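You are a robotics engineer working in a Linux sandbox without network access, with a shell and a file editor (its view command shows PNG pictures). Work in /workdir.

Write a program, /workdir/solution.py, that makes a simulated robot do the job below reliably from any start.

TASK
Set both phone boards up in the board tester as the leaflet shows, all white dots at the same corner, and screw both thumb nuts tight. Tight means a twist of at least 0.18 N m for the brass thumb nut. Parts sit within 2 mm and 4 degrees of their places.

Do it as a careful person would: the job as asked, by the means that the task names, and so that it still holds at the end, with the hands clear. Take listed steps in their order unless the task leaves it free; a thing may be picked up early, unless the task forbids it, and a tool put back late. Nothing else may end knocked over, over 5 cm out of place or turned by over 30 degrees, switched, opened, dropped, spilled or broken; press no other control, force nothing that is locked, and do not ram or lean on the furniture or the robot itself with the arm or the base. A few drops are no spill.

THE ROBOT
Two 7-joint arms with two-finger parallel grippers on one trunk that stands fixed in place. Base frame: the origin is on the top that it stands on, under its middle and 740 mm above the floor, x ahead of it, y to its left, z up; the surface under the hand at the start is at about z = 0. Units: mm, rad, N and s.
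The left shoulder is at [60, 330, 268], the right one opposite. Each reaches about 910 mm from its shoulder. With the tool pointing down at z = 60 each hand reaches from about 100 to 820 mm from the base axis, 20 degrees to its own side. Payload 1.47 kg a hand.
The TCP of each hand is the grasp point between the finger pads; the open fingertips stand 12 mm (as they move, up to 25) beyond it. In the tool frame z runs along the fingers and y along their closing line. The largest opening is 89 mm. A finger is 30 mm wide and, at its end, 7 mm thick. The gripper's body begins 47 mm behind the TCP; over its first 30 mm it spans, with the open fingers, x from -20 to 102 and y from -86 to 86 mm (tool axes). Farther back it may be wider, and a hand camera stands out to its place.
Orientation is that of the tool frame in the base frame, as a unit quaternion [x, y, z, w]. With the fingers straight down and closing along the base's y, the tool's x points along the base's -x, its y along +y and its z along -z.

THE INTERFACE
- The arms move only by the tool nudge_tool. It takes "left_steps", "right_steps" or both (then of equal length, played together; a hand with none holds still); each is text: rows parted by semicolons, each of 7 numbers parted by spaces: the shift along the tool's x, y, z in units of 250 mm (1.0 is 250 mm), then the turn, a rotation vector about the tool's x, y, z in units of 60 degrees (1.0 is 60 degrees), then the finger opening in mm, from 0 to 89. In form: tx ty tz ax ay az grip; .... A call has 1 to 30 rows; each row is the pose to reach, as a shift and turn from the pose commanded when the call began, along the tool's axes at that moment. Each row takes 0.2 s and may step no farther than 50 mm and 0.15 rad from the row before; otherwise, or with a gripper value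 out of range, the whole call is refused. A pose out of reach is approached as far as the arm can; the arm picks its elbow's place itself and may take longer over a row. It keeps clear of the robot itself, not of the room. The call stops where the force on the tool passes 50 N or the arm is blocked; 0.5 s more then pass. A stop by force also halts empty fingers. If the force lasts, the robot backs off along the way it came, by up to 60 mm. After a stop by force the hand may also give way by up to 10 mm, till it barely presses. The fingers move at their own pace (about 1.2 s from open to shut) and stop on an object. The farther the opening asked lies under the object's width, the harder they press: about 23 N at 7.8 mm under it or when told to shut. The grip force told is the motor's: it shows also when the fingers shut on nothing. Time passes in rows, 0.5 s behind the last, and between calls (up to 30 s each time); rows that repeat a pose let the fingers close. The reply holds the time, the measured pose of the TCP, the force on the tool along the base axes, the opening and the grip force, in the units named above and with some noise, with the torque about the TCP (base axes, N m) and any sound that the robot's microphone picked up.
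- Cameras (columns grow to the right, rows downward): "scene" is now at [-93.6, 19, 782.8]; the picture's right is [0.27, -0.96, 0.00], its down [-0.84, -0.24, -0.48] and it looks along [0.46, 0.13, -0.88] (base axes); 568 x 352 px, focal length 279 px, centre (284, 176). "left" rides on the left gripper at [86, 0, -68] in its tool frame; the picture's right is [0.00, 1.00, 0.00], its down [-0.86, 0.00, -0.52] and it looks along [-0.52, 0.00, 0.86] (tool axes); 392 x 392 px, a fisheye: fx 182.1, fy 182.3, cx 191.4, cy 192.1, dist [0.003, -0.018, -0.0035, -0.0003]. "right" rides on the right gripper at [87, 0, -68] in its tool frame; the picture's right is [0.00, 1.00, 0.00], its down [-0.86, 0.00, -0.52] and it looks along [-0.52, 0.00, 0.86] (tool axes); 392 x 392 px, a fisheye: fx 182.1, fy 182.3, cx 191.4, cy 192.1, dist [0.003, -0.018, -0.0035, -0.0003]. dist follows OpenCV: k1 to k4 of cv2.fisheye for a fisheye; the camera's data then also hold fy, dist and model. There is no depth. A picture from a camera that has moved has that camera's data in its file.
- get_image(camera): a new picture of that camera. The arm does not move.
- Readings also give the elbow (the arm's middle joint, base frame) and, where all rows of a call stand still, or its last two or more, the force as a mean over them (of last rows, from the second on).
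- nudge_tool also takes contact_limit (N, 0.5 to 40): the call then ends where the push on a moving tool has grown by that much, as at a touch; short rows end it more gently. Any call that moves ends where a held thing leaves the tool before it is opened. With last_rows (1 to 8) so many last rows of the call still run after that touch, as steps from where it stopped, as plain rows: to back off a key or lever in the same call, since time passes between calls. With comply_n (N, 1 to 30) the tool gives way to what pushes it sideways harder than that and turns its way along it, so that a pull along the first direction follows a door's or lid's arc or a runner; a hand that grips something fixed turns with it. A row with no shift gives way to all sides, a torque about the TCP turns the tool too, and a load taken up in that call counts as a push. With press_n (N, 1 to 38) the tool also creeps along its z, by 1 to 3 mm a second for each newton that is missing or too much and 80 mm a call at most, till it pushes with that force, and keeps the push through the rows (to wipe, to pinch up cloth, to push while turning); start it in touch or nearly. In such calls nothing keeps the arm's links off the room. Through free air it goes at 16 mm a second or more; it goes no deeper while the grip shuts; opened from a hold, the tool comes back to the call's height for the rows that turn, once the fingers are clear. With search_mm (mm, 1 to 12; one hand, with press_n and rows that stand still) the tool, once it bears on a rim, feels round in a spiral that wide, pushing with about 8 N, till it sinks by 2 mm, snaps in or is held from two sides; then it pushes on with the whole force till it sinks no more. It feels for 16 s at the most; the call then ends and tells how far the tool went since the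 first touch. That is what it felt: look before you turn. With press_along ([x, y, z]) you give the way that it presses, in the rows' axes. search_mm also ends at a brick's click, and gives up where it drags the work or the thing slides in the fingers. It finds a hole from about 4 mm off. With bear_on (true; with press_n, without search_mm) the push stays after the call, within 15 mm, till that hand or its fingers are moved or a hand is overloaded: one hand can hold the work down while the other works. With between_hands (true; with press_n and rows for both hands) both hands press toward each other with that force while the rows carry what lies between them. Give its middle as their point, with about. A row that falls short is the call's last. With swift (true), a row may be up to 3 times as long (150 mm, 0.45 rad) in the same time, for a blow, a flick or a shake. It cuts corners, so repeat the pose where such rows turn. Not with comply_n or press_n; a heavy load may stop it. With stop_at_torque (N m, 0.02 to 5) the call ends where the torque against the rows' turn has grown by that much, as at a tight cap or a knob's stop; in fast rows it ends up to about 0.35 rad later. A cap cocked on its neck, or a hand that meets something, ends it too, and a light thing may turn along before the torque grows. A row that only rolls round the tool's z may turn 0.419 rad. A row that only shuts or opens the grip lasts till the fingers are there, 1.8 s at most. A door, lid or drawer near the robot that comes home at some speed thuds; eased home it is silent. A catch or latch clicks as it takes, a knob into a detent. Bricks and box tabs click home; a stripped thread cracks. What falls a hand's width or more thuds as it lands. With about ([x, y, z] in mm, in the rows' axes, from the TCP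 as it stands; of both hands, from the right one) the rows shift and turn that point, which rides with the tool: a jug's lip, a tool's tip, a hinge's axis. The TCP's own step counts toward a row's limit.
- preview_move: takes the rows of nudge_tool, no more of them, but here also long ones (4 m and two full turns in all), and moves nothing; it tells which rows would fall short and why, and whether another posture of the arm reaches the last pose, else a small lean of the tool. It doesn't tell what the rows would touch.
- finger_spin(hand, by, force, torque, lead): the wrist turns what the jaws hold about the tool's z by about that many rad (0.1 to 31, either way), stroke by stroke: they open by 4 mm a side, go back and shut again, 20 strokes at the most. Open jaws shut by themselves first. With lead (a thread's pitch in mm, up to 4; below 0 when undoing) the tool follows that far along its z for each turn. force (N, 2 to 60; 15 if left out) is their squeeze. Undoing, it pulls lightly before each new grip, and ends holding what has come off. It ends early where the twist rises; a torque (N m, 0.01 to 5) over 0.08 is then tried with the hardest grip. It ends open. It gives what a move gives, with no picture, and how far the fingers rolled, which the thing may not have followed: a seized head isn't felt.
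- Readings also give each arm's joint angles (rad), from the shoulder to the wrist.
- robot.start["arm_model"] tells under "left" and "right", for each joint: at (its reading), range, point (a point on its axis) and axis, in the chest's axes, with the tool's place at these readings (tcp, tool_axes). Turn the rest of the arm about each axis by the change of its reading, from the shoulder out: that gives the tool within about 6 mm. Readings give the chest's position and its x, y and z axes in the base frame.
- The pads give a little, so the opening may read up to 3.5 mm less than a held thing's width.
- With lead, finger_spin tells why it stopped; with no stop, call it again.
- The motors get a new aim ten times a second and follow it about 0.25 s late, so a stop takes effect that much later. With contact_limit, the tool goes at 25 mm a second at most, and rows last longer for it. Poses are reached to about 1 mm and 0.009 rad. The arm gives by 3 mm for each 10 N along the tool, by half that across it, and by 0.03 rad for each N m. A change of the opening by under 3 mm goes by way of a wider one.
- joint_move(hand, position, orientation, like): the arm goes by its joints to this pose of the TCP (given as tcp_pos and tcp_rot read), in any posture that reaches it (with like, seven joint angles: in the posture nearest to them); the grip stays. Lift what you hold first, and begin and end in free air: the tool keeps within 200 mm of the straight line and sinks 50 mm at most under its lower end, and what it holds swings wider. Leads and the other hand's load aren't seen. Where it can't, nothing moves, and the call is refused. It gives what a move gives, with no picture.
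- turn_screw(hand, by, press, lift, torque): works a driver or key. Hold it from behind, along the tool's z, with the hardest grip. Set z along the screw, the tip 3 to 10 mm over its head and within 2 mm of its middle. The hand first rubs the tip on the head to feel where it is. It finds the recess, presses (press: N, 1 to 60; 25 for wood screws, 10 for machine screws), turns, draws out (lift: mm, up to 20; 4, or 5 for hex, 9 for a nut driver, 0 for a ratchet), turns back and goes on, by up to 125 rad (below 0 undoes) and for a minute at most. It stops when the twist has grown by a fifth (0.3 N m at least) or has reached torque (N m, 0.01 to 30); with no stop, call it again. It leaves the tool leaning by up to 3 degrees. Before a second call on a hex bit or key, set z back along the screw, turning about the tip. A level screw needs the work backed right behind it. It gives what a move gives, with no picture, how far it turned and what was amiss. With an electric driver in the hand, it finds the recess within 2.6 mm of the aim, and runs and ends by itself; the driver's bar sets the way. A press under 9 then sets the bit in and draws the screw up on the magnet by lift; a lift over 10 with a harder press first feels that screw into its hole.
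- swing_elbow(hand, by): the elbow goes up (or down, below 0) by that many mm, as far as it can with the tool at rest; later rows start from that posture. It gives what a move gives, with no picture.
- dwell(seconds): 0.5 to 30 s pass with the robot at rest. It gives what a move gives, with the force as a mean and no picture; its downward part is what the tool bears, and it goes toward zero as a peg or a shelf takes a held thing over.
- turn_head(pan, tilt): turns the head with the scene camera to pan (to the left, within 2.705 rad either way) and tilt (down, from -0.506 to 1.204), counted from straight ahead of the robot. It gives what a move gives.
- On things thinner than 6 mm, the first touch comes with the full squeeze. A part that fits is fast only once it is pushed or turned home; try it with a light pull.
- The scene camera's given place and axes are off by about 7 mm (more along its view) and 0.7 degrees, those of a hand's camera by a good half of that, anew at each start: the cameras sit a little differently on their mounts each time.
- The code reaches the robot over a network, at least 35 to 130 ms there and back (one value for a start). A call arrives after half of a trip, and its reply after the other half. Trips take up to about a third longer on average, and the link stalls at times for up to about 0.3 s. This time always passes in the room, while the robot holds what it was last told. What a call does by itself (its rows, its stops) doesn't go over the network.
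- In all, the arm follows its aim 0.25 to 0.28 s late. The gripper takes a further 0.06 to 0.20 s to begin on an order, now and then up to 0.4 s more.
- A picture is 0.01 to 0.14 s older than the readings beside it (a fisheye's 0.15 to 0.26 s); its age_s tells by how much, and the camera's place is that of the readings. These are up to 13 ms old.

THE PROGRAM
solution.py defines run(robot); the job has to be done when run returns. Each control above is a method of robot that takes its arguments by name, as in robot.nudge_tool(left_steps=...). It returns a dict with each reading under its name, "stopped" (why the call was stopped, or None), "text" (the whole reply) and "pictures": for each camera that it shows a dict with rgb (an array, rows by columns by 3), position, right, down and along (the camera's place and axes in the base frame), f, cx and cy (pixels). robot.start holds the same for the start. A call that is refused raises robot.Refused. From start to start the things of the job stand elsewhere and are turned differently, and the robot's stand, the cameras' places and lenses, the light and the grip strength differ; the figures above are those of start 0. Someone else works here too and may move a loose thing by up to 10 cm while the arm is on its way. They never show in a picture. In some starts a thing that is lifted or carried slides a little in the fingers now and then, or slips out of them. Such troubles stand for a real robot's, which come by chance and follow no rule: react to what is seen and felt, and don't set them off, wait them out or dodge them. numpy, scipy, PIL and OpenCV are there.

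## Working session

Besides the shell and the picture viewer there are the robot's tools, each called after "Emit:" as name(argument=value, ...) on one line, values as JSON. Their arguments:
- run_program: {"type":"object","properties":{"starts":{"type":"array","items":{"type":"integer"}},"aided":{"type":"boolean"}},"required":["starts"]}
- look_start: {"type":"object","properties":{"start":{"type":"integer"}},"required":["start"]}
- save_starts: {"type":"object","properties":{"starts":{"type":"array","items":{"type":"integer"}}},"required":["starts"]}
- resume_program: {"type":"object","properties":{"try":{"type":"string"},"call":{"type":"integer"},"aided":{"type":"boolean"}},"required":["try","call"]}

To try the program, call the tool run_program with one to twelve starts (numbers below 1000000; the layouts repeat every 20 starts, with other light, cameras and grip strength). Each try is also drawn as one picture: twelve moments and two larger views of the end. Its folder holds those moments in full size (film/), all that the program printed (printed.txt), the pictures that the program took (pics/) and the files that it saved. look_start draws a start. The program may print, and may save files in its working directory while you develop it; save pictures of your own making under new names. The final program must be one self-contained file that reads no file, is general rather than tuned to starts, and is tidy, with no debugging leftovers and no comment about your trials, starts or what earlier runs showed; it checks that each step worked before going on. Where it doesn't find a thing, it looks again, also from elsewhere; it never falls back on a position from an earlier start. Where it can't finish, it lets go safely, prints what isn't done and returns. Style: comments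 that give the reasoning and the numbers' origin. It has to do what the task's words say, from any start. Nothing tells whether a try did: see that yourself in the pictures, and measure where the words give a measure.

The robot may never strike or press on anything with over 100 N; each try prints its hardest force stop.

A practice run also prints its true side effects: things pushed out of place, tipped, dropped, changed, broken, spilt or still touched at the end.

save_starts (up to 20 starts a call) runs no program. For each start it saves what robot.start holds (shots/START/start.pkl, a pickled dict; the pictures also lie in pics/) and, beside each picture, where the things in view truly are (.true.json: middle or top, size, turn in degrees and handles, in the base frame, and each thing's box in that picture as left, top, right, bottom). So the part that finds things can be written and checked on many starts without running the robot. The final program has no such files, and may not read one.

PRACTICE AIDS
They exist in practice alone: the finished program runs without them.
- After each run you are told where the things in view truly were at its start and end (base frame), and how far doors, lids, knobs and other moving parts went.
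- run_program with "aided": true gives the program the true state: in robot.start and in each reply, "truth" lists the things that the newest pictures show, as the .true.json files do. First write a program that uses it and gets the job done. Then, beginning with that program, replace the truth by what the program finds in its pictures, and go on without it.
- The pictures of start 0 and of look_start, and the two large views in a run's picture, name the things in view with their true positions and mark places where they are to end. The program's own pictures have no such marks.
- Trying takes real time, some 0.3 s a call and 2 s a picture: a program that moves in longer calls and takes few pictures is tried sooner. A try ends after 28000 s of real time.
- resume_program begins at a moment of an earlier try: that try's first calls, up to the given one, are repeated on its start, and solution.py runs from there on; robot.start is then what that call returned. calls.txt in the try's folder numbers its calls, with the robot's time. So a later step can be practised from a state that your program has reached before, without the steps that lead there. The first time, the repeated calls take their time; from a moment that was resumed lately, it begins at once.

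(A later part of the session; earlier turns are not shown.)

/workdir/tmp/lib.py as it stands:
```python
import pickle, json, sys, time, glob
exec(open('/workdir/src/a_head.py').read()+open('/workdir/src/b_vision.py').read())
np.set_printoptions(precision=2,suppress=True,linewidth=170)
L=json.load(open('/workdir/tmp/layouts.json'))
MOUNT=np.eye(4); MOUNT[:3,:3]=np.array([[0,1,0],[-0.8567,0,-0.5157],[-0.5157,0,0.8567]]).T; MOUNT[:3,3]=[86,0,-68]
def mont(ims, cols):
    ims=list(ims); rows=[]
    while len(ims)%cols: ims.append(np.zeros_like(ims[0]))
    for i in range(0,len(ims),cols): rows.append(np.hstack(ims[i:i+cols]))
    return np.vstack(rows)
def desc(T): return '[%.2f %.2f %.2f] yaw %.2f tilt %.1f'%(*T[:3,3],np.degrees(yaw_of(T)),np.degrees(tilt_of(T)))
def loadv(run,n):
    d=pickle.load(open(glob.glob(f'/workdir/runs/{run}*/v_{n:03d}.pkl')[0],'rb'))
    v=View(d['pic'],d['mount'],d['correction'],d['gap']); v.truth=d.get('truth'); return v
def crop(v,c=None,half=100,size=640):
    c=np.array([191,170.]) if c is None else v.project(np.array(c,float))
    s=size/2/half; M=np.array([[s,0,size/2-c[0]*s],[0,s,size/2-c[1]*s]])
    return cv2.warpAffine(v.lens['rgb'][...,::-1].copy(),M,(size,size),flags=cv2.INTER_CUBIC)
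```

View /workdir/runs/017_start15/film.png

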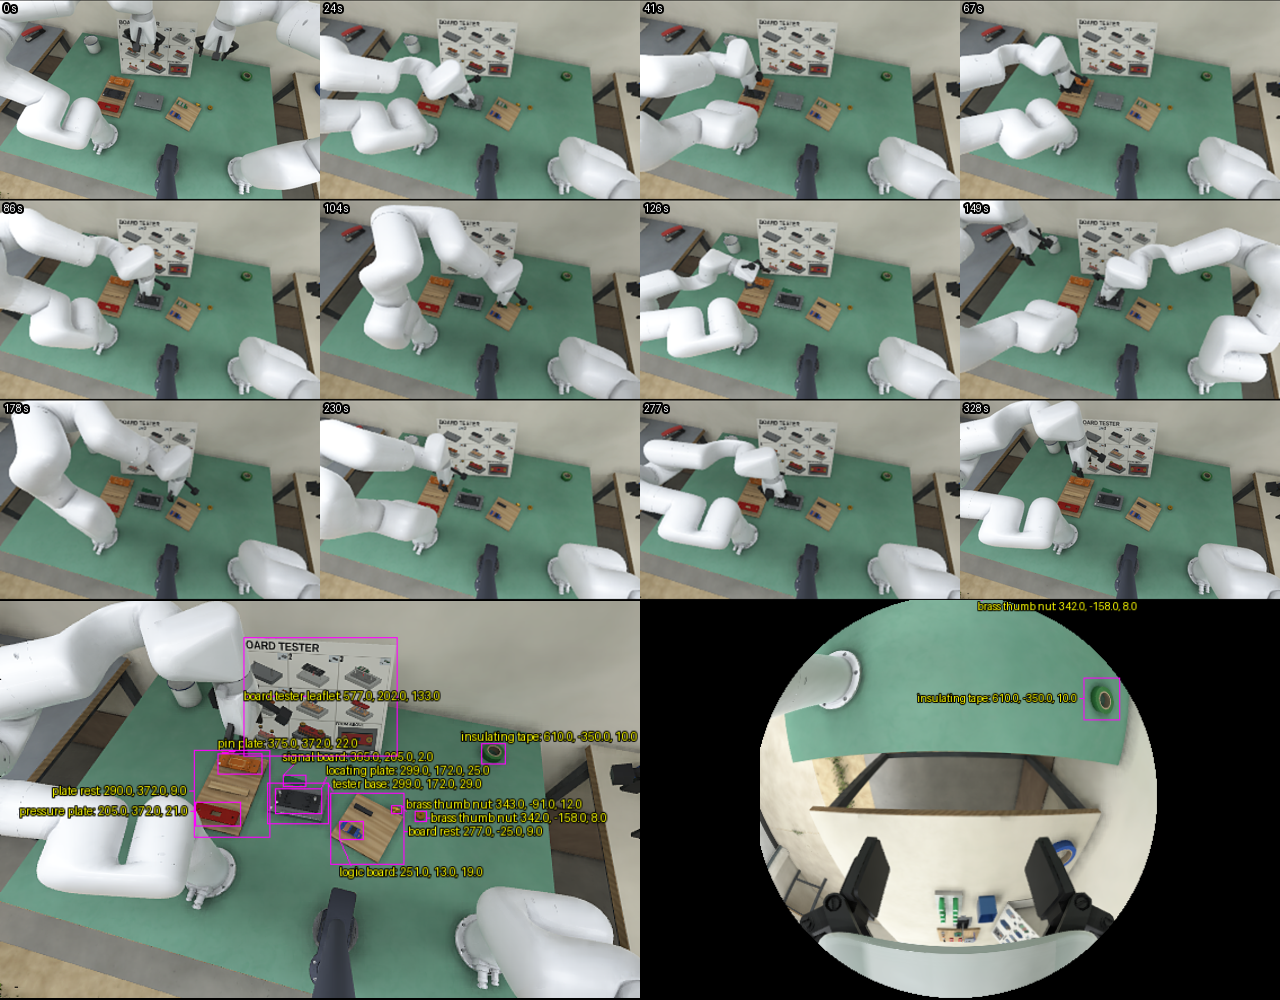

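```bash
cd /workdir && awk '$1>=95 && $1<=180' runs/017_start15/printed.txt | cut -c1-230; cat tmp/sv.py
```

```text
  95.6 #85 look 10 left [334.2 42.3 99.3] yaw -105.0 lean [ 0.1 -0.4] j7 -57 elbow z 560
  95.6    spot signal board ['0.62 [320. -10.]', '0.42 [352. 114.]', '0.25 [286. 104.]', '0.21 [428. 114.]']
  95.6    measure signal board [320.70 -8.92 17.08] yaw -107.51 tilt 0.0 q 1.00 n 103 TRUE [320.0, -9.0] yaw -108.0 tilt 0 z [17.0, 20.0] 
  95.6    fit_edges signal board [320.70 -8.90 17.00] yaw -107.51 tilt 0.0 q 1.00 n 103 TRUE [320.0, -9.0] yaw -108.0 tilt 0 z [17.0, 20.0] 
  95.6 >> take signal board  
  98.1   grip 36.0 gap 36.2 force 0.1 F [0.5, 0.2, 0.4] z 99.2
 104.5 #94   approach in 4 calls miss [ 0.4  -0.6  -0.02] rot [ 0.07 -0.09  0.11]
 106.9 #95   feel from [ 0.4  -0.6  12.63] free miss [-1.6   1.1   0.13] rot [ 0.07 -0.09  0.11] z 39.3 F [-0.8, -0.3, -1.2] gap 36.2
 107.7   settle in 1 calls miss [-0.2   0.1   0.68]
 109.6   grip 18.0 gap 25.8 force 27.2 F [-0.3, 0.5, 0.0] z 40.3
 110.4 #99 look 11 left [320.8 -9.6 40.5] yaw -107.4 lean [ 0.  -0.2] j7 -63 elbow z 541
 110.4    measure_held signal board [321.65 -7.86 17.16] yaw -107.58 tilt 1.4 q 0.84 n 43 TRUE [320.0, -9.0] yaw -107.0 tilt 0 z [17.0, 20.0] 
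 110.4 SLIDE signal board [-2.01 0.24 -0.00] yaw -0.18 tilt 1.5 q 0.84
 110.4    held says [320.83 -9.71 17.15] yaw -107.40 tilt 0.1 picture [321.65 -7.86 17.16] yaw -107.58 tilt 1.4 TRUE [320.0, -9.0] yaw -107.0 tilt 0 z [17.0, 20.0]
 115.3 #102 TEXT ['stopped in row 10 (left hand): the held thing left the tool; the commanded pose is now the measured one']
 115.3 SETBACK the left arm stopped: stopped in row 10 (left hand): the held thing left the tool; the commanded pose is now the measured one
 115.3 >> recover
 116.5   grip 29.9 gap 30.1 force 0.0 F [0.2, -0.1, -0.1] z 98.7
 118.4   grip 89.0 gap 88.8 force 0.1 F [0.2, 1.0, -0.5] z 98.7
 121.0 #112 look 12 left [300.4 261.9 100.1] yaw -88.6 lean [-0.2 -0.1] j7 -51 elbow z 521
 121.0    spot signal board ['0.32 [337.6 243.5]', '0.24 [415.6 327.5]', '0.22 [353.6 191.5]', '0.20 [355.6 137.5]']
 121.0    measure signal board [339.54 270.40 -33.57] yaw 66.85 tilt 63.4 q 0.68 n 65 TRUE [365.0, 205.0] yaw -97.0 tilt 180 z [0.0, 3.0] 
 126.3 #120 look 13 left [348.4 314.7 100.1] yaw -99.3 lean [14.  61.8] j7 -113 elbow z 354
 126.3    spot signal board ['0.34 [349.54 142.4 ]', '0.29 [331.54 228.4 ]', '0.27 [241.54 142.4 ]', '0.20 [453.54 250.4 ]']
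 126.3    measure signal board [337.44 196.00 -47.16] yaw 81.55 tilt 20.0 q 0.47 n 39 TRUE [365.0, 205.0] yaw -97.0 tilt 180 z [0.0, 3.0] 
 126.3    measure signal board [352.19 156.41 -35.72] yaw -0.87 tilt 13.9 q 0.75 n 65 TRUE [365.0, 205.0] yaw -97.0 tilt 180 z [0.0, 3.0] 
 128.9 #121 ELBOW [4.7, 540.3, 471.9] [348.3, 315.2, 99.9] [1.07, -0.775, -1.758, 2.655, 0.234, 0.949, -2.429] None
 128.9    preview: left hand would fall short: row 3, 4 (row 3: joint 4 at its end (1 is at the shoulder); short by 27.0 mm and 0.332 rad; another posture of the arm reaches the last pose)
 128.9    preview: left hand would fall short: row 4 (row 4: the arm would meet the robot's body; short by 17.0 mm and 0.524 rad; another posture of the arm reaches the last pose)
 128.9    preview: left hand would fall short: row 3, 4, 5, 6, 7, 8 (row 3: joint 4 at its end (1 is at the shoulder); short by 17.0 mm and 0.384 rad; another posture of the arm reaches the last pose)
 128.9 >> park <<run_path>.Arm object at 0x7fb2f4c75010>
 132.7 >> calibrate
 140.9 #139 look 14 right [256.7 169.1 199.3] yaw -38.3 lean [ 0.4 10.2] j7 126 elbow z 525
 140.9    spot tester base ['0.94 [297.42 172.4 ]', '0.12 [307.42  34.4 ]', '0.11 [287.42 306.4 ]']
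 140.9    measure tester base [298.29 171.43 6.04] yaw -88.01 tilt 0.0 q 0.99 n 123 TRUE [299.0, 172.0] yaw -88.0 tilt 0 z [0.0, 58.0] 
 144.1 #144 look 15 right [257.6 167.6 101.0] yaw -38.4 lean [-0.2  9.9] j7 132 elbow z 500
 149.3 #149 look 16 right [282.6 153.7 99.9] yaw 64.2 lean [-0.2 10.1] j7 33 elbow z 502
 154.6 #154 look 17 right [354.5 174.3 100.2] yaw 167.9 lean [ 0.  10.5] j7 -82 elbow z 392
 154.6    fit_edges tester base [299.16 171.68 0.00] yaw -87.61 tilt 0.0 q 0.97 n 476 TRUE [299.0, 172.0] yaw -88.0 tilt 0 z [0.0, 58.0] corr [-2.22 -1.07  6.17] [ 0.39  0.37 -0.3 ]
 156.6 #155 ELBOW [196.3, -179.2, 485.8] [354.7, 174.2, 101.1] [0.771, 0.578, 0.26, 1.637, 0.037, 1.009, -1.957] None
 156.6 >> park <<run_path>.Arm object at 0x7fb2f5869e50>
 168.2 #166 look 18 left [298.7 152.7 100.2] yaw -0.2 lean [11.4  7.7] j7 32 elbow z 534
 168.2    spot signal board ['0.27 [458.19 280.41]', '0.25 [332.19 104.41]', '0.25 [242.19 282.41]', '0.25 [344.19 186.41]']
 168.2    measure signal board [326.52 98.70 -25.33] yaw -87.43 tilt 12.1 q 0.27 n 26 TRUE [365.0, 205.0] yaw -97.0 tilt 180 z [0.0, 3.0] 
 168.2    measure signal board [544.58 403.22 -153.25] yaw -167.97 tilt 0.0 q 0.70 n 37 TRUE [365.0, 205.0] yaw -97.0 tilt 180 z [0.0, 3.0] 
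 168.2 SETBACK no hand can get there
 168.2    spot signal board ['0.59 [316.  -8.]', '0.25 [488.  56.]', '0.23 [262. 454.]', '0.21 [392. 452.]']
 168.2    spot signal board ['0.63 [320.  -8.]', '0.30 [ 646. -276.]', '0.26 [260.  50.]', '0.25 [490.  66.]']
 178.9 #174 look 19 left [333.3 41.5 100.2] yaw -104.8 lean [-0.1 -0.2] j7 -60 elbow z 563
 178.9    spot signal board ['0.42 [352. 114.]', '0.26 [284. 104.]', '0.22 [426. 114.]', '0.19 [428.  62.]']
 178.9    measure signal board [287.91 74.41 40.00] yaw -23.15 tilt 32.1 q 0.49 n 21 TRUE [365.0, 205.0] yaw -97.0 tilt 180 z [0.0, 3.0] 
 178.9    measure signal board [347.37 83.71 39.86] yaw -0.65 tilt 0.0 q 0.36 n 31 TRUE [365.0, 205.0] yaw -97.0 tilt 180 z [0.0, 3.0] 
 178.9    spot signal board ['0.46 [332.  96.]', '0.22 [276.  84.]', '0.20 [432.  50.]', '0.20 [428. 114.]']
 178.9    measure signal board [335.68 112.07 25.14] yaw -78.61 tilt 12.8 q 0.32 n 22 TRUE [365.0, 205.0] yaw -97.0 tilt 180 z [0.0, 3.0] 
 178.9    spot signal board ['0.35 [340. 118.]', '0.30 [262. 118.]', '0.26 [ 442. -120.]', '0.24 [442.  68.]']
 178.9    measure signal board [337.11 116.61 4.73] yaw 0.47 tilt 0.0 q 0.26 n 22 TRUE [365.0, 205.0] yaw -97.0 tilt 180 z [0.0, 3.0] 
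 178.9    measure signal board [260.68 124.66 -3.93] yaw -179.15 tilt 0.0 q 0.35 n 22 TRUE [365.0, 205.0] yaw -97.0 tilt 180 z [0.0, 3.0] 
 178.9    measure signal board [442.00 -120.00 0.00] yaw 105.00 tilt 0.0 q 0.00 n 0 TRUE [365.0, 205.0] yaw -97.0 tilt 180 z [0.0, 3.0] 
 178.9 SETBACK the signal board is not where it was seen
 178.9 >> park <<run_path>.Arm object at 0x7fb2f4c75010>
from lib import *
# sv.py run half n1 n2 ...
run=sys.argv[1]; half=int(sys.argv[2]); ns=[int(a) for a in sys.argv[3:]]
size=640 if len(ns)<=6 else 480
cv2.imwrite('/workdir/tmp/a.png',mont([crop(loadv(run,n),None,half,size) for n in ns],min(len(ns),3 if len(ns)<=6 else 4)))
```

```bash
cd /workdir && awk '$1>=236 && $1<=346' runs/017_start17/printed.txt | cut -c1-220
```

```text
 236.1 #223 look 21 left [351.8 162.2 100.1] yaw -117.5 lean [-0.2  0.1] j7 -86 elbow z 566
 236.1    fit_edges tester base [335.87 131.95 0.05] yaw -117.84 tilt 0.0 q 0.97 n 120 TRUE [335.0, 133.0] yaw -119.0 tilt 0 z [0.0, 58.0] 
 236.1    fit_edges pin plate [336.20 132.85 29.05] yaw -117.65 tilt 0.0 q 0.81 n 92 TRUE [335.0, 133.0] yaw -119.0 tilt 0 z [29.0, 38.0] 
 236.1 OFF logic board [-0.15 -0.22 0.00] yaw 0.03 tilt 0.0 q 0.79  TRUE [335.0, 133.0] yaw -118.0 tilt 0 z [35.0, 38.0]
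 236.1    fit_edges logic board [336.07 133.09 35.05] yaw -117.63 tilt 0.0 q 0.79 n 69 TRUE [335.0, 133.0] yaw -118.0 tilt 0 z [35.0, 38.0] 
 236.1 << sits True
 236.1    spot pressure plate ['0.26 [205. 385.]']
 236.1    spot pressure plate []
 236.1    preview: left hand would fall short: row 8 (row 8: joint 2, 4 at its end (1 is at the shoulder); short by 34.0 mm and 0.0 rad; another posture of the arm reaches the last pose)
 236.1    preview: left hand would fall short: row 4 (row 4: joint 2, 4 at its end (1 is at the shoulder); short by 35.0 mm and 0.0 rad; another posture of the arm reaches the last pose)
 236.1    preview: left hand would fall short: row 7, 8 (row 7: the arm would meet the robot's body; short by 6.0 mm and 0.087 rad; no clear posture reaches the last pose from here; it does with the tool turned by [0.017
 241.4 #234 look 22 left [207.8 401.4 100.4] yaw -92.3 lean [-0.4 15.3] j7 -114 elbow z 460
 241.4    spot pressure plate ['0.86 [203. 387.]']
 241.4    measure pressure plate [203.29 388.08 17.66] yaw -96.05 tilt 0.0 q 0.98 n 130 TRUE [203.0, 388.0] yaw -97.0 tilt 0 z [17.0, 25.0] 
 241.4    fit_edges pressure plate [203.27 388.23 17.00] yaw -96.05 tilt 0.0 q 0.98 n 129 TRUE [203.0, 388.0] yaw -97.0 tilt 0 z [17.0, 25.0] 
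 241.4    preview: left hand would fall short: row 3, 4, 5, 6, 8 (row 3: joint 2, 4 at its end (1 is at the shoulder); short by 2.0 mm and 0.105 rad; another posture of the arm reaches the last pose)
 241.4    preview: left hand would fall short: row 3 (row 3: joint 2, 4 at its end (1 is at the shoulder); short by 40.0 mm and 0.0 rad; another posture of the arm reaches the last pose)
 241.4    preview: left hand would fall short: row 3, 4, 5, 6, 7, 8 (row 3: the arm would meet the robot's body; short by 5.0 mm and 0.454 rad; no clear posture reaches the last pose from here; it does with the tool turn
 241.4 >> take pressure plate  
 243.6   grip 50.0 gap 50.1 force 0.1 F [0.3, -0.5, 0.7] z 100.5
 249.1 #246   approach in 4 calls miss [-0.13  0.02 -0.74] rot [ 0.02 -0.   -0.16]
 251.4 #247   feel from [-0.13  0.02 12.58] free miss [-0.03 -0.18  0.88] rot [ 0.1  -0.09 -0.15] z 38.9 F [-0.2, 0.0, -0.5] gap 50.1
 251.4   settle in 0 calls miss [-0.03 -0.18 -0.44]
 253.3   grip 32.0 gap 40.1 force 19.7 F [-0.2, -0.2, 1.7] z 38.5
 254.1 #250 look 23 left [204.7 394.0 38.1] yaw -95.9 lean [ 0.1 15. ] j7 -111 elbow z 486
 254.1    measure_held pressure plate [204.40 388.38 17.90] yaw -95.37 tilt 0.1 q 0.95 n 100 TRUE [203.0, 388.0] yaw -96.0 tilt 0 z [17.0, 25.0] 
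 254.1 SLIDE pressure plate [-0.69 0.27 1.33] yaw 0.53 tilt 0.0 q 0.95
 254.1    held says [204.06 387.71 16.57] yaw -95.90 tilt 0.1 picture [204.40 388.38 17.90] yaw -95.37 tilt 0.1 TRUE [203.0, 388.0] yaw -96.0 tilt 0 z [17.0, 25.0]
 258.3 #253 TEXT ['stopped in row 9 (left hand): the held thing left the tool; the commanded pose is now the measured one']
 258.3 SETBACK the left arm stopped: stopped in row 9 (left hand): the held thing left the tool; the commanded pose is now the measured one
 258.3 >> recover
 259.5   grip 44.2 gap 44.3 force 0.1 F [0.6, 0.4, -1.1] z 98.6
 261.1   grip 89.0 gap 88.5 force 0.0 F [-0.3, 0.3, 0.8] z 98.5
 263.8 #263 look 24 left [305.1 267.9 100.1] yaw -110.2 lean [ 0.2 -0.1] j7 -82 elbow z 535
 263.8    spot pressure plate ['0.70 [233.1 323.8]', '0.12 [219.1 229.8]', '0.11 [233.1 113.8]']
 263.8    measure pressure plate [235.51 319.29 9.88] yaw 86.36 tilt 0.0 q 0.00 n 0 TRUE [236.0, 321.0] yaw -94.0 tilt 0 z [9.0, 17.0] 
 263.8    spot pressure plate ['0.62 [237.1 313.8]', '0.13 [409.1 331.8]', '0.12 [261.1 113.8]']
 263.8    measure pressure plate [235.55 319.21 10.00] yaw 86.37 tilt 0.0 q 0.00 n 0 TRUE [236.0, 321.0] yaw -94.0 tilt 0 z [9.0, 17.0] 
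 263.8    spot pressure plate ['0.49 [241.1 309.8]', '0.15 [371.1 115.8]', '0.11 [255.1 215.8]', '0.11 [395.1 259.8]']
 263.8    measure pressure plate [246.41 310.44 45.70] yaw 80.22 tilt 25.3 q 0.39 n 22 TRUE [236.0, 321.0] yaw -94.0 tilt 0 z [9.0, 17.0] 
 263.8 SETBACK the pressure plate is not where it was seen
 263.8    spot pressure plate ['0.26 [205. 385.]']
 263.8    spot pressure plate []
 263.8    preview: left hand would fall short: row 8 (row 8: joint 2, 4 at its end (1 is at the shoulder); short by 41.0 mm and 0.0 rad; another posture of the arm reaches the last pose)
 263.8    preview: left hand would fall short: row 4 (row 4: joint 2, 4 at its end (1 is at the shoulder); short by 42.0 mm and 0.0 rad; another posture of the arm reaches the last pose)
 270.0 #273 look 25 left [207.0 399.4 99.5] yaw -92.1 lean [-0.1 15. ] j7 -106 elbow z 429
 270.0    spot pressure plate ['0.77 [237. 323.]']
 270.0    measure pressure plate [237.63 320.77 9.65] yaw -93.58 tilt 0.0 q 1.00 n 100 TRUE [236.0, 321.0] yaw -94.0 tilt 0 z [9.0, 17.0] 
 270.0    fit_edges pressure plate [237.80 320.75 9.00] yaw -93.56 tilt 0.0 q 1.00 n 100 TRUE [236.0, 321.0] yaw -94.0 tilt 0 z [9.0, 17.0] 
 273.1 #281 look 26 left [240.5 357.2 99.2] yaw -93.4 lean [-0.   0.1] j7 -84 elbow z 444
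 273.1    spot pressure plate ['0.77 [237.8  318.75]', '0.12 [289.8  200.75]', '0.12 [187.8  202.75]', '0.10 [141.8  398.75]']
 273.1    measure pressure plate [237.19 320.17 9.63] yaw -93.53 tilt 0.0 q 1.00 n 132 TRUE [236.0, 321.0] yaw -94.0 tilt 0 z [9.0, 17.0] 
 273.1    fit_edges pressure plate [237.18 320.32 9.00] yaw -93.54 tilt 0.0 q 0.99 n 131 TRUE [236.0, 321.0] yaw -94.0 tilt 0 z [9.0, 17.0] 
 273.1 >> take pressure plate  
 275.1   grip 50.0 gap 50.3 force 0.1 F [-0.3, 0.1, -0.3] z 99.6
 281.6 #290   approach in 4 calls miss [ 0.32 -0.32 -0.48] rot [-0.01 -0.32  0.06]
 283.0 #291   feel from [ 0.32 -0.32 12.83] TOUCH miss [ 0.82  0.18 10.13] rot [ 0.07 -0.25  0.06] z 39.6 F [1.0, 0.1, 0.2] gap 50.3
 283.0 SETBACK the fingers met something on the way to the pressure plate
 283.0 >> recover
 284.0   grip 62.3 gap 62.4 force 0.0 F [-0.4, 0.2, 0.1] z 39.5
 286.9   grip 89.0 gap 88.8 force 0.3 F [0.1, -0.1, -0.2] z 99.8
 288.7 #295 ELBOW [-101.5, 576.0, 311.0] [238.3, 320.9, 99.8] [0.841, -1.525, -0.991, 3.093, -0.993, 1.55, -0.833] None
 296.8 #304 look 27 left [235.0 284.5 98.8] yaw 85.9 lean [0.1 0.2] j7 116 elbow z 450
 296.8    spot pressure plate ['0.76 [235.18 322.32]', '0.12 [157.18 434.32]', '0.12 [289.18 438.32]', '0.10 [333.18 240.32]']
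 296.8    measure pressure plate [235.83 321.24 9.51] yaw -93.56 tilt 0.0 q 0.99 n 131 TRUE [236.0, 321.0] yaw -94.0 tilt 0 z [9.0, 17.0] 
 296.8    fit_edges pressure plate [235.82 321.17 9.00] yaw -93.55 tilt 0.0 q 0.99 n 131 TRUE [236.0, 321.0] yaw -94.0 tilt 0 z [9.0, 17.0] 
 296.8 >> take pressure plate  
 298.9   grip 50.0 gap 50.0 force 0.0 F [0.7, 0.5, 0.0] z 99.1
 305.1 #313   approach in 4 calls miss [-0.12  0.03  0.12] rot [-0.16  0.01 -0.09]
 306.5 #314   feel from [-0.12  0.03 13.43] TOUCH miss [-0.32  0.03 10.43] rot [-0.08  0.08 -0.17] z 39.9 F [-0.2, 0.3, 0.2] gap 50.0
 306.5 SETBACK the fingers met something on the way to the pressure plate
 306.5 >> recover
 307.7   grip 62.0 gap 62.4 force 0.1 F [0.0, 0.1, 0.0] z 39.8
 310.6   grip 89.0 gap 88.8 force 0.1 F [-0.6, 0.0, 0.1] z 100.5
 311.9 #318 ELBOW [-140.9, 524.5, 376.4] [234.9, 320.4, 100.5] [0.635, -1.323, -0.792, 3.131, -0.792, 1.33, 2.133] None
 314.4 #326 look 28 left [234.0 285.2 99.2] yaw 86.4 lean [-0.1  0.1] j7 130 elbow z 404
 314.4    spot pressure plate ['0.77 [235.82 325.17]', '0.12 [171.82 439.17]', '0.12 [289.82 439.17]', '0.10 [329.82 243.17]']
 314.4    measure pressure plate [236.12 321.41 9.55] yaw -93.58 tilt 0.0 q 1.00 n 132 TRUE [236.0, 321.0] yaw -94.0 tilt 0 z [9.0, 17.0] 
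 314.4    fit_edges pressure plate [236.12 321.34 9.00] yaw -93.58 tilt 0.0 q 0.99 n 131 TRUE [236.0, 321.0] yaw -94.0 tilt 0 z [9.0, 17.0] 
 315.9 #327 ELBOW [-132.0, 478.2, 441.8] [233.2, 284.7, 99.5] [0.562, -1.114, -0.447, 3.157, -0.454, 1.1, 2.079] None
 315.9 >> take pressure plate  
 317.6   grip 50.0 gap 50.0 force 0.0 F [-0.1, -0.8, 0.2] z 99.2
 323.4 #336   approach in 4 calls miss [-0.14  0.22  0.22] rot [ 0.16 -0.01  0.02]
 326.1 #337   feel from [-0.14  0.22 13.53] TOUCH miss [-0.04 -0.08  2.53] rot [ 0.16 -0.01 -0.07] z 32.0 F [0.6, -0.2, 1.0] gap 50.0
 326.9   settle in 1 calls miss [ 0.46  0.02 -0.32]
 328.6   grip 32.0 gap 39.9 force 19.6 F [0.8, -0.2, -0.1] z 33.5
 329.4 #341 look 29 left [235.2 299.5 33.3] yaw 86.3 lean [-0.2 -0.5] j7 140 elbow z 305
 329.4    measure_held pressure plate [236.10 321.06 10.12] yaw -92.93 tilt 0.2 q 0.95 n 98 TRUE [236.0, 321.0] yaw -94.0 tilt 0 z [9.0, 17.0] 
 329.4 SLIDE pressure plate [0.71 -0.52 1.34] yaw 0.73 tilt 0.0 q 0.95
 329.4    held says [236.66 321.73 8.78] yaw -93.66 tilt 0.2 picture [236.10 321.06 10.12] yaw -92.93 tilt 0.2 TRUE [236.0, 321.0] yaw -94.0 tilt 0 z [9.0, 17.0]
 334.6 #346 look 30 left [319.2 100.4 97.8] yaw 62.2 lean [ 0.1 -0.4] j7 151 elbow z 411
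 334.6    measure_held pressure plate [328.71 119.74 74.57] yaw -117.09 tilt 0.2 q 0.90 n 93 TRUE [329.0, 120.0] yaw -118.0 tilt 0 z [74.0, 82.0] 
 334.6 SLIDE pressure plate [0.06 -0.01 -0.01] yaw -0.00 tilt 0.0 q 0.90
 334.6    held says [329.52 120.17 73.24] yaw -117.82 tilt 0.2 picture [328.71 119.74 74.57] yaw -117.09 tilt 0.2 TRUE [329.0, 120.0] yaw -118.0 tilt 0 z [74.0, 82.0]
 334.6    fit_edges tester base [334.79 132.52 -0.21] yaw -117.81 tilt 0.0 q 0.91 n 87 TRUE [335.0, 133.0] yaw -119.0 tilt 0 z [0.0, 58.0] 
 339.7 #351   approach in 4 calls miss [-0.43 -0.15 -0.09] rot [ 0.08 -0.22  0.07]
 341.2 #352   feel from [ 0.    0.   24.91] TOUCH miss [ 0.    0.1  21.21] rot [-0.  0. -0.] z 80.5 F [0.2, 0.4, 0.3] gap 39.9
 344.8 #353 TEXT ['the left tool went since the first touch: [-0.3, 0.3, -17.9]', 'stopped in row 2 (left hand): it sank and bears again, or is held from two sides; the commanded pose is now the measured one']
```

```bash
cd /workdir && grep -hE "held says|SLIDE" runs/017_start{16,3,17}/printed.txt | cut -c1-200;  awk '$1>=60 && $1<=150' runs/017_start16/printed.txt | cut -c1-220
```

```text
  58.7 SLIDE locating plate [0.52 0.14 -0.92] yaw 0.15 tilt 0.0 q 0.91
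  58.7    held says [303.92 395.53 17.13] yaw -86.97 tilt 0.3 picture [304.09 395.02 16.20] yaw -86.81 tilt 0.2 TRUE [303.0, 395.0] yaw -87.0 tilt 0 z [17.0, 26.0]
  65.9 SLIDE locating plate [0.02 0.02 -0.38] yaw 0.09 tilt 0.1 q 0.87
  65.9    held says [213.17 204.52 78.90] yaw 151.69 tilt 0.2 picture [212.62 204.64 77.59] yaw 151.93 tilt 0.2 TRUE [212.0, 205.0] yaw 152.0 tilt 0 z [79.0, 88.0]
 124.7 SLIDE signal board [2.81 0.09 -2.45] yaw -0.03 tilt 0.9 q 0.88
 124.7    held says [386.51 41.80 17.14] yaw -84.89 tilt 0.1 picture [386.85 39.02 14.69] yaw -84.92 tilt 0.9 TRUE [386.0, 42.0] yaw -85.0 tilt 0 z [17.0, 20.0]
 132.3 SLIDE signal board [-0.09 -0.25 -0.01] yaw -0.03 tilt 0.0 q 0.68
 132.3    held says [206.26 207.04 74.29] yaw 151.36 tilt 0.1 picture [206.46 207.22 74.29] yaw 151.32 tilt 0.1 TRUE [208.0, 206.0] yaw 151.0 tilt 1 z [77.0, 81.0]
 165.0 SLIDE signal board [0.04 0.05 -0.01] yaw 0.01 tilt 1.1 q 0.92
 165.0    held says [387.22 45.17 16.98] yaw -84.86 tilt 0.1 picture [387.27 45.14 16.97] yaw -84.85 tilt 1.1 TRUE [386.0, 45.0] yaw -85.0 tilt 0 z [17.0, 20.0]
 172.7 SLIDE signal board [-0.05 -0.08 -0.02] yaw -0.02 tilt 0.0 q 0.90
 172.7    held says [208.89 206.85 77.62] yaw 151.21 tilt 0.2 picture [208.91 206.86 77.59] yaw 151.21 tilt 1.2 TRUE [208.0, 207.0] yaw 151.0 tilt 0 z [78.0, 81.0]
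 214.9 SLIDE pin plate [0.44 0.28 -0.75] yaw 0.17 tilt 0.0 q 0.92
 214.9    held says [389.11 399.99 17.19] yaw -87.10 tilt 0.3 picture [389.42 399.56 16.44] yaw -86.93 tilt 0.3 TRUE [388.0, 400.0] yaw -87.0 tilt 0 z [17.0, 26.0]
 222.0 SLIDE pin plate [0.46 -0.12 -0.98] yaw -0.03 tilt 0.4 q 0.86
 222.0    held says [208.69 205.96 76.83] yaw 151.56 tilt 0.2 picture [207.82 206.25 75.10] yaw 151.70 tilt 0.4 TRUE [208.0, 206.0] yaw 151.0 tilt 0 z [76.0, 86.0]
 280.7 SLIDE logic board [0.17 0.12 -0.01] yaw 0.09 tilt 2.0 q 0.96
 280.7    held says [315.29 35.97 17.12] yaw -85.08 tilt 0.2 picture [315.42 35.81 17.11] yaw -84.98 tilt 1.9 TRUE [314.0, 36.0] yaw -85.0 tilt 0 z [17.0, 20.0]
 288.6 SLIDE logic board [0.00 -0.37 -0.01] yaw 0.23 tilt 0.0 q 0.92
 288.6    held says [207.60 206.85 77.70] yaw 151.15 tilt 0.2 picture [207.57 207.16 77.68] yaw 151.48 tilt 2.0 TRUE [207.0, 207.0] yaw 151.0 tilt 0 z [78.0, 81.0]
 392.4 SLIDE pressure plate [-0.87 -0.12 -0.63] yaw 0.10 tilt 0.0 q 0.85
 392.4    held says [218.54 389.95 16.95] yaw -86.66 tilt 0.2 picture [218.37 390.81 16.31] yaw -86.57 tilt 0.3 TRUE [218.0, 391.0] yaw -87.0 tilt 0 z [17.0, 25.0]
 399.5 SLIDE pressure plate [-0.28 -0.01 -0.92] yaw -0.11 tilt 0.6 q 0.89
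 399.5    held says [251.63 182.60 77.38] yaw 151.37 tilt 0.3 picture [252.71 182.15 75.83] yaw 151.36 tilt 0.9 TRUE [252.0, 182.0] yaw 151.0 tilt 0 z [77.0, 86.0]
  49.3 SLIDE locating plate [-1.85 0.77 0.76] yaw 0.07 tilt 0.0 q 0.99
  49.3    held says [347.20 301.54 16.57] yaw -105.51 tilt 0.3 picture [348.43 303.12 17.34] yaw -105.44 tilt 0.3 TRUE [347.0, 304.0] yaw -106.0 tilt 0 z [17.0, 26.0]
  54.8 SLIDE locating plate [0.03 -0.01 -0.03] yaw 0.05 tilt 0.1 q 0.97
  54.8    held says [300.27 116.62 79.03] yaw -159.43 tilt 0.2 picture [302.24 116.54 79.75] yaw -159.31 tilt 0.3 TRUE [302.0, 117.0] yaw -159.0 tilt 0 z [79.0, 89.0]
  97.1 SLIDE signal board [-3.27 0.62 -0.00] yaw 0.00 tilt 0.0 q 0.87
  97.1    held says [360.54 -58.21 16.80] yaw -81.68 tilt 0.1 picture [360.69 -54.88 16.79] yaw -81.68 tilt 0.2 TRUE [360.0, -56.0] yaw -82.0 tilt 0 z [17.0, 20.0]
 103.5 SLIDE signal board [0.05 0.37 -0.02] yaw -0.19 tilt 0.0 q 0.82
 103.5    held says [301.79 116.30 74.09] yaw -159.74 tilt 0.1 picture [305.15 116.48 74.07] yaw -159.93 tilt 0.0 TRUE [303.0, 117.0] yaw -160.0 tilt 0 z [74.0, 78.0]
 145.2 SLIDE pin plate [-1.57 0.79 0.94] yaw 0.10 tilt 0.0 q 0.97
 145.2    held says [429.65 278.32 16.37] yaw -105.92 tilt 0.2 picture [430.83 279.62 17.31] yaw -105.82 tilt 0.2 TRUE [430.0, 280.0] yaw -106.0 tilt 0 z [17.0, 26.0]
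 151.0 SLIDE pin plate [0.06 -0.02 -0.01] yaw 0.05 tilt 0.1 q 0.94
 151.0    held says [300.23 114.70 77.63] yaw -159.39 tilt 0.3 picture [301.92 114.51 78.55] yaw -159.23 tilt 0.4 TRUE [302.0, 115.0] yaw -159.0 tilt 0 z [78.0, 88.0]
 198.7 SLIDE logic board [-2.63 0.73 0.01] yaw -0.01 tilt 0.0 q 1.00
 198.7    held says [288.91 -68.15 17.00] yaw -82.02 tilt 0.1 picture [289.27 -65.44 17.00] yaw -82.04 tilt 0.1 TRUE [288.0, -66.0] yaw -82.0 tilt 0 z [17.0, 20.0]
 204.9 SLIDE logic board [0.52 0.13 -0.01] yaw -0.09 tilt 0.0 q 0.94
 204.9    held says [302.52 116.14 76.45] yaw -159.41 tilt 0.3 picture [304.80 116.07 76.44] yaw -159.51 tilt 0.3 TRUE [304.0, 117.0] yaw -159.0 tilt 0 z [76.0, 80.0]
 240.6 SLIDE pressure plate [-2.26 0.77 0.59] yaw 0.09 tilt 0.0 q 0.96
 240.6    held says [265.80 324.50 16.63] yaw -105.73 tilt 0.4 picture [267.15 326.47 17.22] yaw -105.64 tilt 0.3 TRUE [266.0, 327.0] yaw -106.0 tilt 0 z [17.0, 25.0]
 246.1 SLIDE pressure plate [0.07 0.00 -0.01] yaw 0.03 tilt 0.1 q 0.94
 246.1    held says [301.10 117.14 77.99] yaw -159.28 tilt 0.2 picture [303.42 117.19 78.56] yaw -159.16 tilt 0.2 TRUE [303.0, 118.0] yaw -159.0 tilt 0 z [78.0, 87.0]
  52.8 SLIDE locating plate [-0.56 0.22 1.40] yaw 0.89 tilt 0.0 q 0.93
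  52.8    held says [289.47 377.87 16.58] yaw -95.95 tilt 0.1 picture [289.75 378.40 17.98] yaw -95.06 tilt 0.1 TRUE [289.0, 378.0] yaw -96.0 tilt 0 z [17.0, 26.0]
  58.0 SLIDE locating plate [0.07 -0.00 -0.02] yaw -0.03 tilt 0.0 q 0.96
  58.0    held says [354.88 166.81 80.06] yaw -117.06 tilt 0.1 picture [355.30 167.15 81.44] yaw -116.20 tilt 0.1 TRUE [354.0, 167.0] yaw -117.0 tilt 0 z [80.0, 90.0]
 101.1 SLIDE signal board [-2.62 0.16 0.00] yaw 0.56 tilt 0.0 q 0.98
 101.1    held says [363.71 -43.73 16.54] yaw -93.85 tilt 0.1 picture [364.05 -41.13 16.54] yaw -93.29 tilt 0.1 TRUE [363.0, -43.0] yaw -94.0 tilt 0 z [17.0, 20.0]
 106.1 SLIDE signal board [0.03 0.10 -0.00] yaw 0.07 tilt 0.0 q 0.94
 106.1    held says [352.79 162.07 78.50] yaw -117.06 tilt 0.3 picture [354.20 164.26 78.50] yaw -116.43 tilt 0.3 TRUE [353.0, 163.0] yaw -117.0 tilt 0 z [79.0, 82.0]
 140.1 SLIDE pin plate [-0.58 0.22 1.13] yaw 0.76 tilt 0.0 q 0.99
 140.1    held says [373.70 367.77 16.67] yaw -95.83 tilt 0.0 picture [373.97 368.33 17.79] yaw -95.08 tilt 0.1 TRUE [373.0, 368.0] yaw -96.0 tilt 0 z [17.0, 26.0]
 145.1 SLIDE pin plate [-0.09 -0.03 -5.23] yaw 0.05 tilt 0.0 q 0.92
 145.1    held says [354.22 164.34 78.34] yaw -117.16 tilt 0.1 picture [354.68 164.86 74.24] yaw -116.36 tilt 0.2 TRUE [354.0, 165.0] yaw -117.0 tilt 0 z [73.0, 83.0]
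 195.9 SLIDE logic board [-1.92 0.33 0.01] yaw 0.42 tilt 0.0 q 0.92
 195.9    held says [292.62 -36.75 16.57] yaw -94.37 tilt 0.2 picture [293.10 -34.86 16.58] yaw -93.95 tilt 0.2 TRUE [292.0, -36.0] yaw -94.0 tilt 0 z [17.0, 20.0]
 200.8 SLIDE logic board [0.26 -0.02 0.01] yaw 0.06 tilt 0.0 q 1.00
 200.8    held says [353.62 162.16 78.06] yaw -117.57 tilt 0.1 picture [354.66 163.48 78.09] yaw -117.08 tilt 0.1 TRUE [353.0, 162.0] yaw -118.0 tilt 0 z [79.0, 82.0]
 254.1 SLIDE pressure plate [-0.69 0.27 1.33] yaw 0.53 tilt 0.0 q 0.95
 254.1    held says [204.06 387.71 16.57] yaw -95.90 tilt 0.1 picture [204.40 388.38 17.90] yaw -95.37 tilt 0.1 TRUE [203.0, 388.0] yaw -96.0 tilt 0 z [17.0, 25.0]
 329.4 SLIDE pressure plate [0.71 -0.52 1.34] yaw 0.73 tilt 0.0 q 0.95
 329.4    held says [236.66 321.73 8.78] yaw -93.66 tilt 0.2 picture [236.10 321.06 10.12] yaw -92.93 tilt 0.2 TRUE [236.0, 321.0] yaw -94.0 tilt 0 z [9.0, 17.0]
 334.6 SLIDE pressure plate [0.06 -0.01 -0.01] yaw -0.00 tilt 0.0 q 0.90
 334.6    held says [329.52 120.17 73.24] yaw -117.82 tilt 0.2 picture [328.71 119.74 74.57] yaw -117.09 tilt 0.2 TRUE [329.0, 120.0] yaw -118.0 tilt 0 z [74.0, 82.0]
  65.9 #61 look 8 left [212.8 204.7 98.5] yaw -28.3 lean [ 0.2 -0.1] j7 38 elbow z 450
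  65.9    measure_held locating plate [212.62 204.64 77.59] yaw 151.93 tilt 0.2 q 0.87 n 69 TRUE [212.0, 205.0] yaw 152.0 tilt 0 z [79.0, 88.0] 
  65.9 SLIDE locating plate [0.02 0.02 -0.38] yaw 0.09 tilt 0.1 q 0.87
  65.9    held says [213.17 204.52 78.90] yaw 151.69 tilt 0.2 picture [212.62 204.64 77.59] yaw 151.93 tilt 0.2 TRUE [212.0, 205.0] yaw 152.0 tilt 0 z [79.0, 88.0]
  65.9    fit_edges tester base [241.59 188.09 0.09] yaw 151.30 tilt 0.0 q 0.90 n 57 TRUE [241.0, 188.0] yaw 151.0 tilt 0 z [0.0, 58.0] 
  70.7 #66   approach in 4 calls miss [-0.56 -0.7   0.12] rot [-0.13 -0.1  -0.18]
  73.7 #67   feel from [ 0.    0.   43.12] TOUCH miss [-0.2   0.8  28.42] rot [-0. -0. -0.] z 65.5 F [-0.1, -0.6, -0.5] gap 51.8
  92.7 #68 TEXT ['the left tool went since the first touch: [-2.9, 2.5, 0.3]']
  93.7 #69   feel from [0.   0.   6.02] TOUCH miss [0.   0.   5.92] rot [ 0.03  0.11 -0.  ] z 43.0 F [0.7, -3.4, -0.8] gap 51.8
  95.1   grip 62.0 gap 62.1 force 0.0 F [0.2, -0.2, 1.2] z 42.7
  97.8   grip 89.0 gap 89.0 force 0.1 F [-0.1, -0.8, 0.3] z 101.2
  97.8 >> sits locating plate
  99.8 #77 look 9 left [210.8 206.4 100.0] yaw -28.6 lean [-0.3  0.2] j7 35 elbow z 452
  99.8    fit_edges tester base [239.12 189.92 0.38] yaw 151.39 tilt 0.0 q 0.94 n 117 TRUE [238.0, 190.0] yaw 151.0 tilt 0 z [0.0, 58.0] 
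  99.8 OFF locating plate [0.47 -0.08 -2.25] yaw 0.02 tilt 0.0 q 0.92 dot 0.72 TRUE [238.0, 190.0] yaw 151.0 tilt 0 z [20.0, 29.0]
  99.8    fit_edges locating plate [238.75 190.21 18.13] yaw 151.42 tilt 0.0 q 0.92 n 110 TRUE [238.0, 190.0] yaw 151.0 tilt 0 z [20.0, 29.0] 
  99.8 << sits True
  99.8    spot signal board ['0.50 [384.  40.]', '0.26 [266. 466.]', '0.23 [170. 446.]', '0.23 [430. -34.]']
  99.8    spot signal board ['0.59 [384.  38.]', '0.22 [410. 454.]', '0.21 [358. 450.]', '0.20 [436. 318.]']
 110.2 #86 look 10 left [391.7 -16.3 100.2] yaw 97.2 lean [-0.  -0.1] j7 136 elbow z 539
 110.2    spot signal board ['0.64 [386.  42.]', '0.32 [284. -88.]', '0.19 [294.  10.]', '0.18 [424. -48.]']
 110.2    measure signal board [385.82 41.20 15.40] yaw -85.00 tilt 0.0 q 0.96 n 99 TRUE [385.0, 42.0] yaw -85.0 tilt 0 z [17.0, 20.0] 
 110.2    fit_edges signal board [385.81 41.48 17.00] yaw -84.93 tilt 0.0 q 0.89 n 92 TRUE [385.0, 42.0] yaw -85.0 tilt 0 z [17.0, 20.0] 
 110.2 >> take signal board  
 112.5   grip 36.0 gap 35.4 force 0.1 F [0.1, 0.2, 0.7] z 100.0
 118.8 #95   approach in 4 calls miss [ 0.29 -0.08 -0.62] rot [-0.09  0.24  0.2 ]
 121.3 #96   feel from [ 0.29 -0.08 12.03] free miss [-0.91  0.72  0.73] rot [ 0.18 -0.32  0.04] z 39.9 F [-0.1, 1.2, 0.9] gap 35.4
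 122.1   settle in 1 calls miss [-0.31 -0.38  0.18]
 123.9   grip 18.0 gap 26.0 force 23.9 F [0.5, 0.4, -0.1] z 39.9
 124.7 #100 look 11 left [386.5 41.2 40.0] yaw 95.1 lean [-0.1  0.2] j7 126 elbow z 538
 124.7    measure_held signal board [386.85 39.02 14.69] yaw -84.92 tilt 0.9 q 0.88 n 43 TRUE [386.0, 42.0] yaw -85.0 tilt 0 z [17.0, 20.0] 
 124.7 SLIDE signal board [2.81 0.09 -2.45] yaw -0.03 tilt 0.9 q 0.88
 124.7    held says [386.51 41.80 17.14] yaw -84.89 tilt 0.1 picture [386.85 39.02 14.69] yaw -84.92 tilt 0.9 TRUE [386.0, 42.0] yaw -85.0 tilt 0 z [17.0, 20.0]
 132.3 #105 look 12 left [208.6 206.2 99.6] yaw -28.6 lean [-0.7 -0.3] j7 36 elbow z 445
 132.3    measure_held signal board [206.46 207.22 74.29] yaw 151.32 tilt 0.1 q 0.68 n 34 TRUE [208.0, 206.0] yaw 151.0 tilt 1 z [77.0, 81.0] 
 132.3 SLIDE signal board [-0.09 -0.25 -0.01] yaw -0.03 tilt 0.0 q 0.68
 132.3    held says [206.26 207.04 74.29] yaw 151.36 tilt 0.1 picture [206.46 207.22 74.29] yaw 151.32 tilt 0.1 TRUE [208.0, 206.0] yaw 151.0 tilt 1 z [77.0, 81.0]
 132.3 SETBACK the signal board is not in the hand as it should be
 132.3 >> recover
 132.3 >> set_down 
 141.1 #109   approach in 2 calls miss [-0.28 -0.43 -0.72] rot [0.08 0.17 0.09]
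 144.2 #110   feel from [-0.28 -0.43 15.28] TOUCH miss [0.32 0.57 1.68] rot [0.08 0.17 0.09] z 40.0 F [0.1, -0.3, 0.5] gap 26.0
 145.4   grip 36.0 gap 36.3 force 0.1 F [0.2, -0.5, -0.7] z 39.9
 148.5   grip 89.0 gap 88.9 force 0.0 F [0.0, -0.6, -0.5] z 100.8
```

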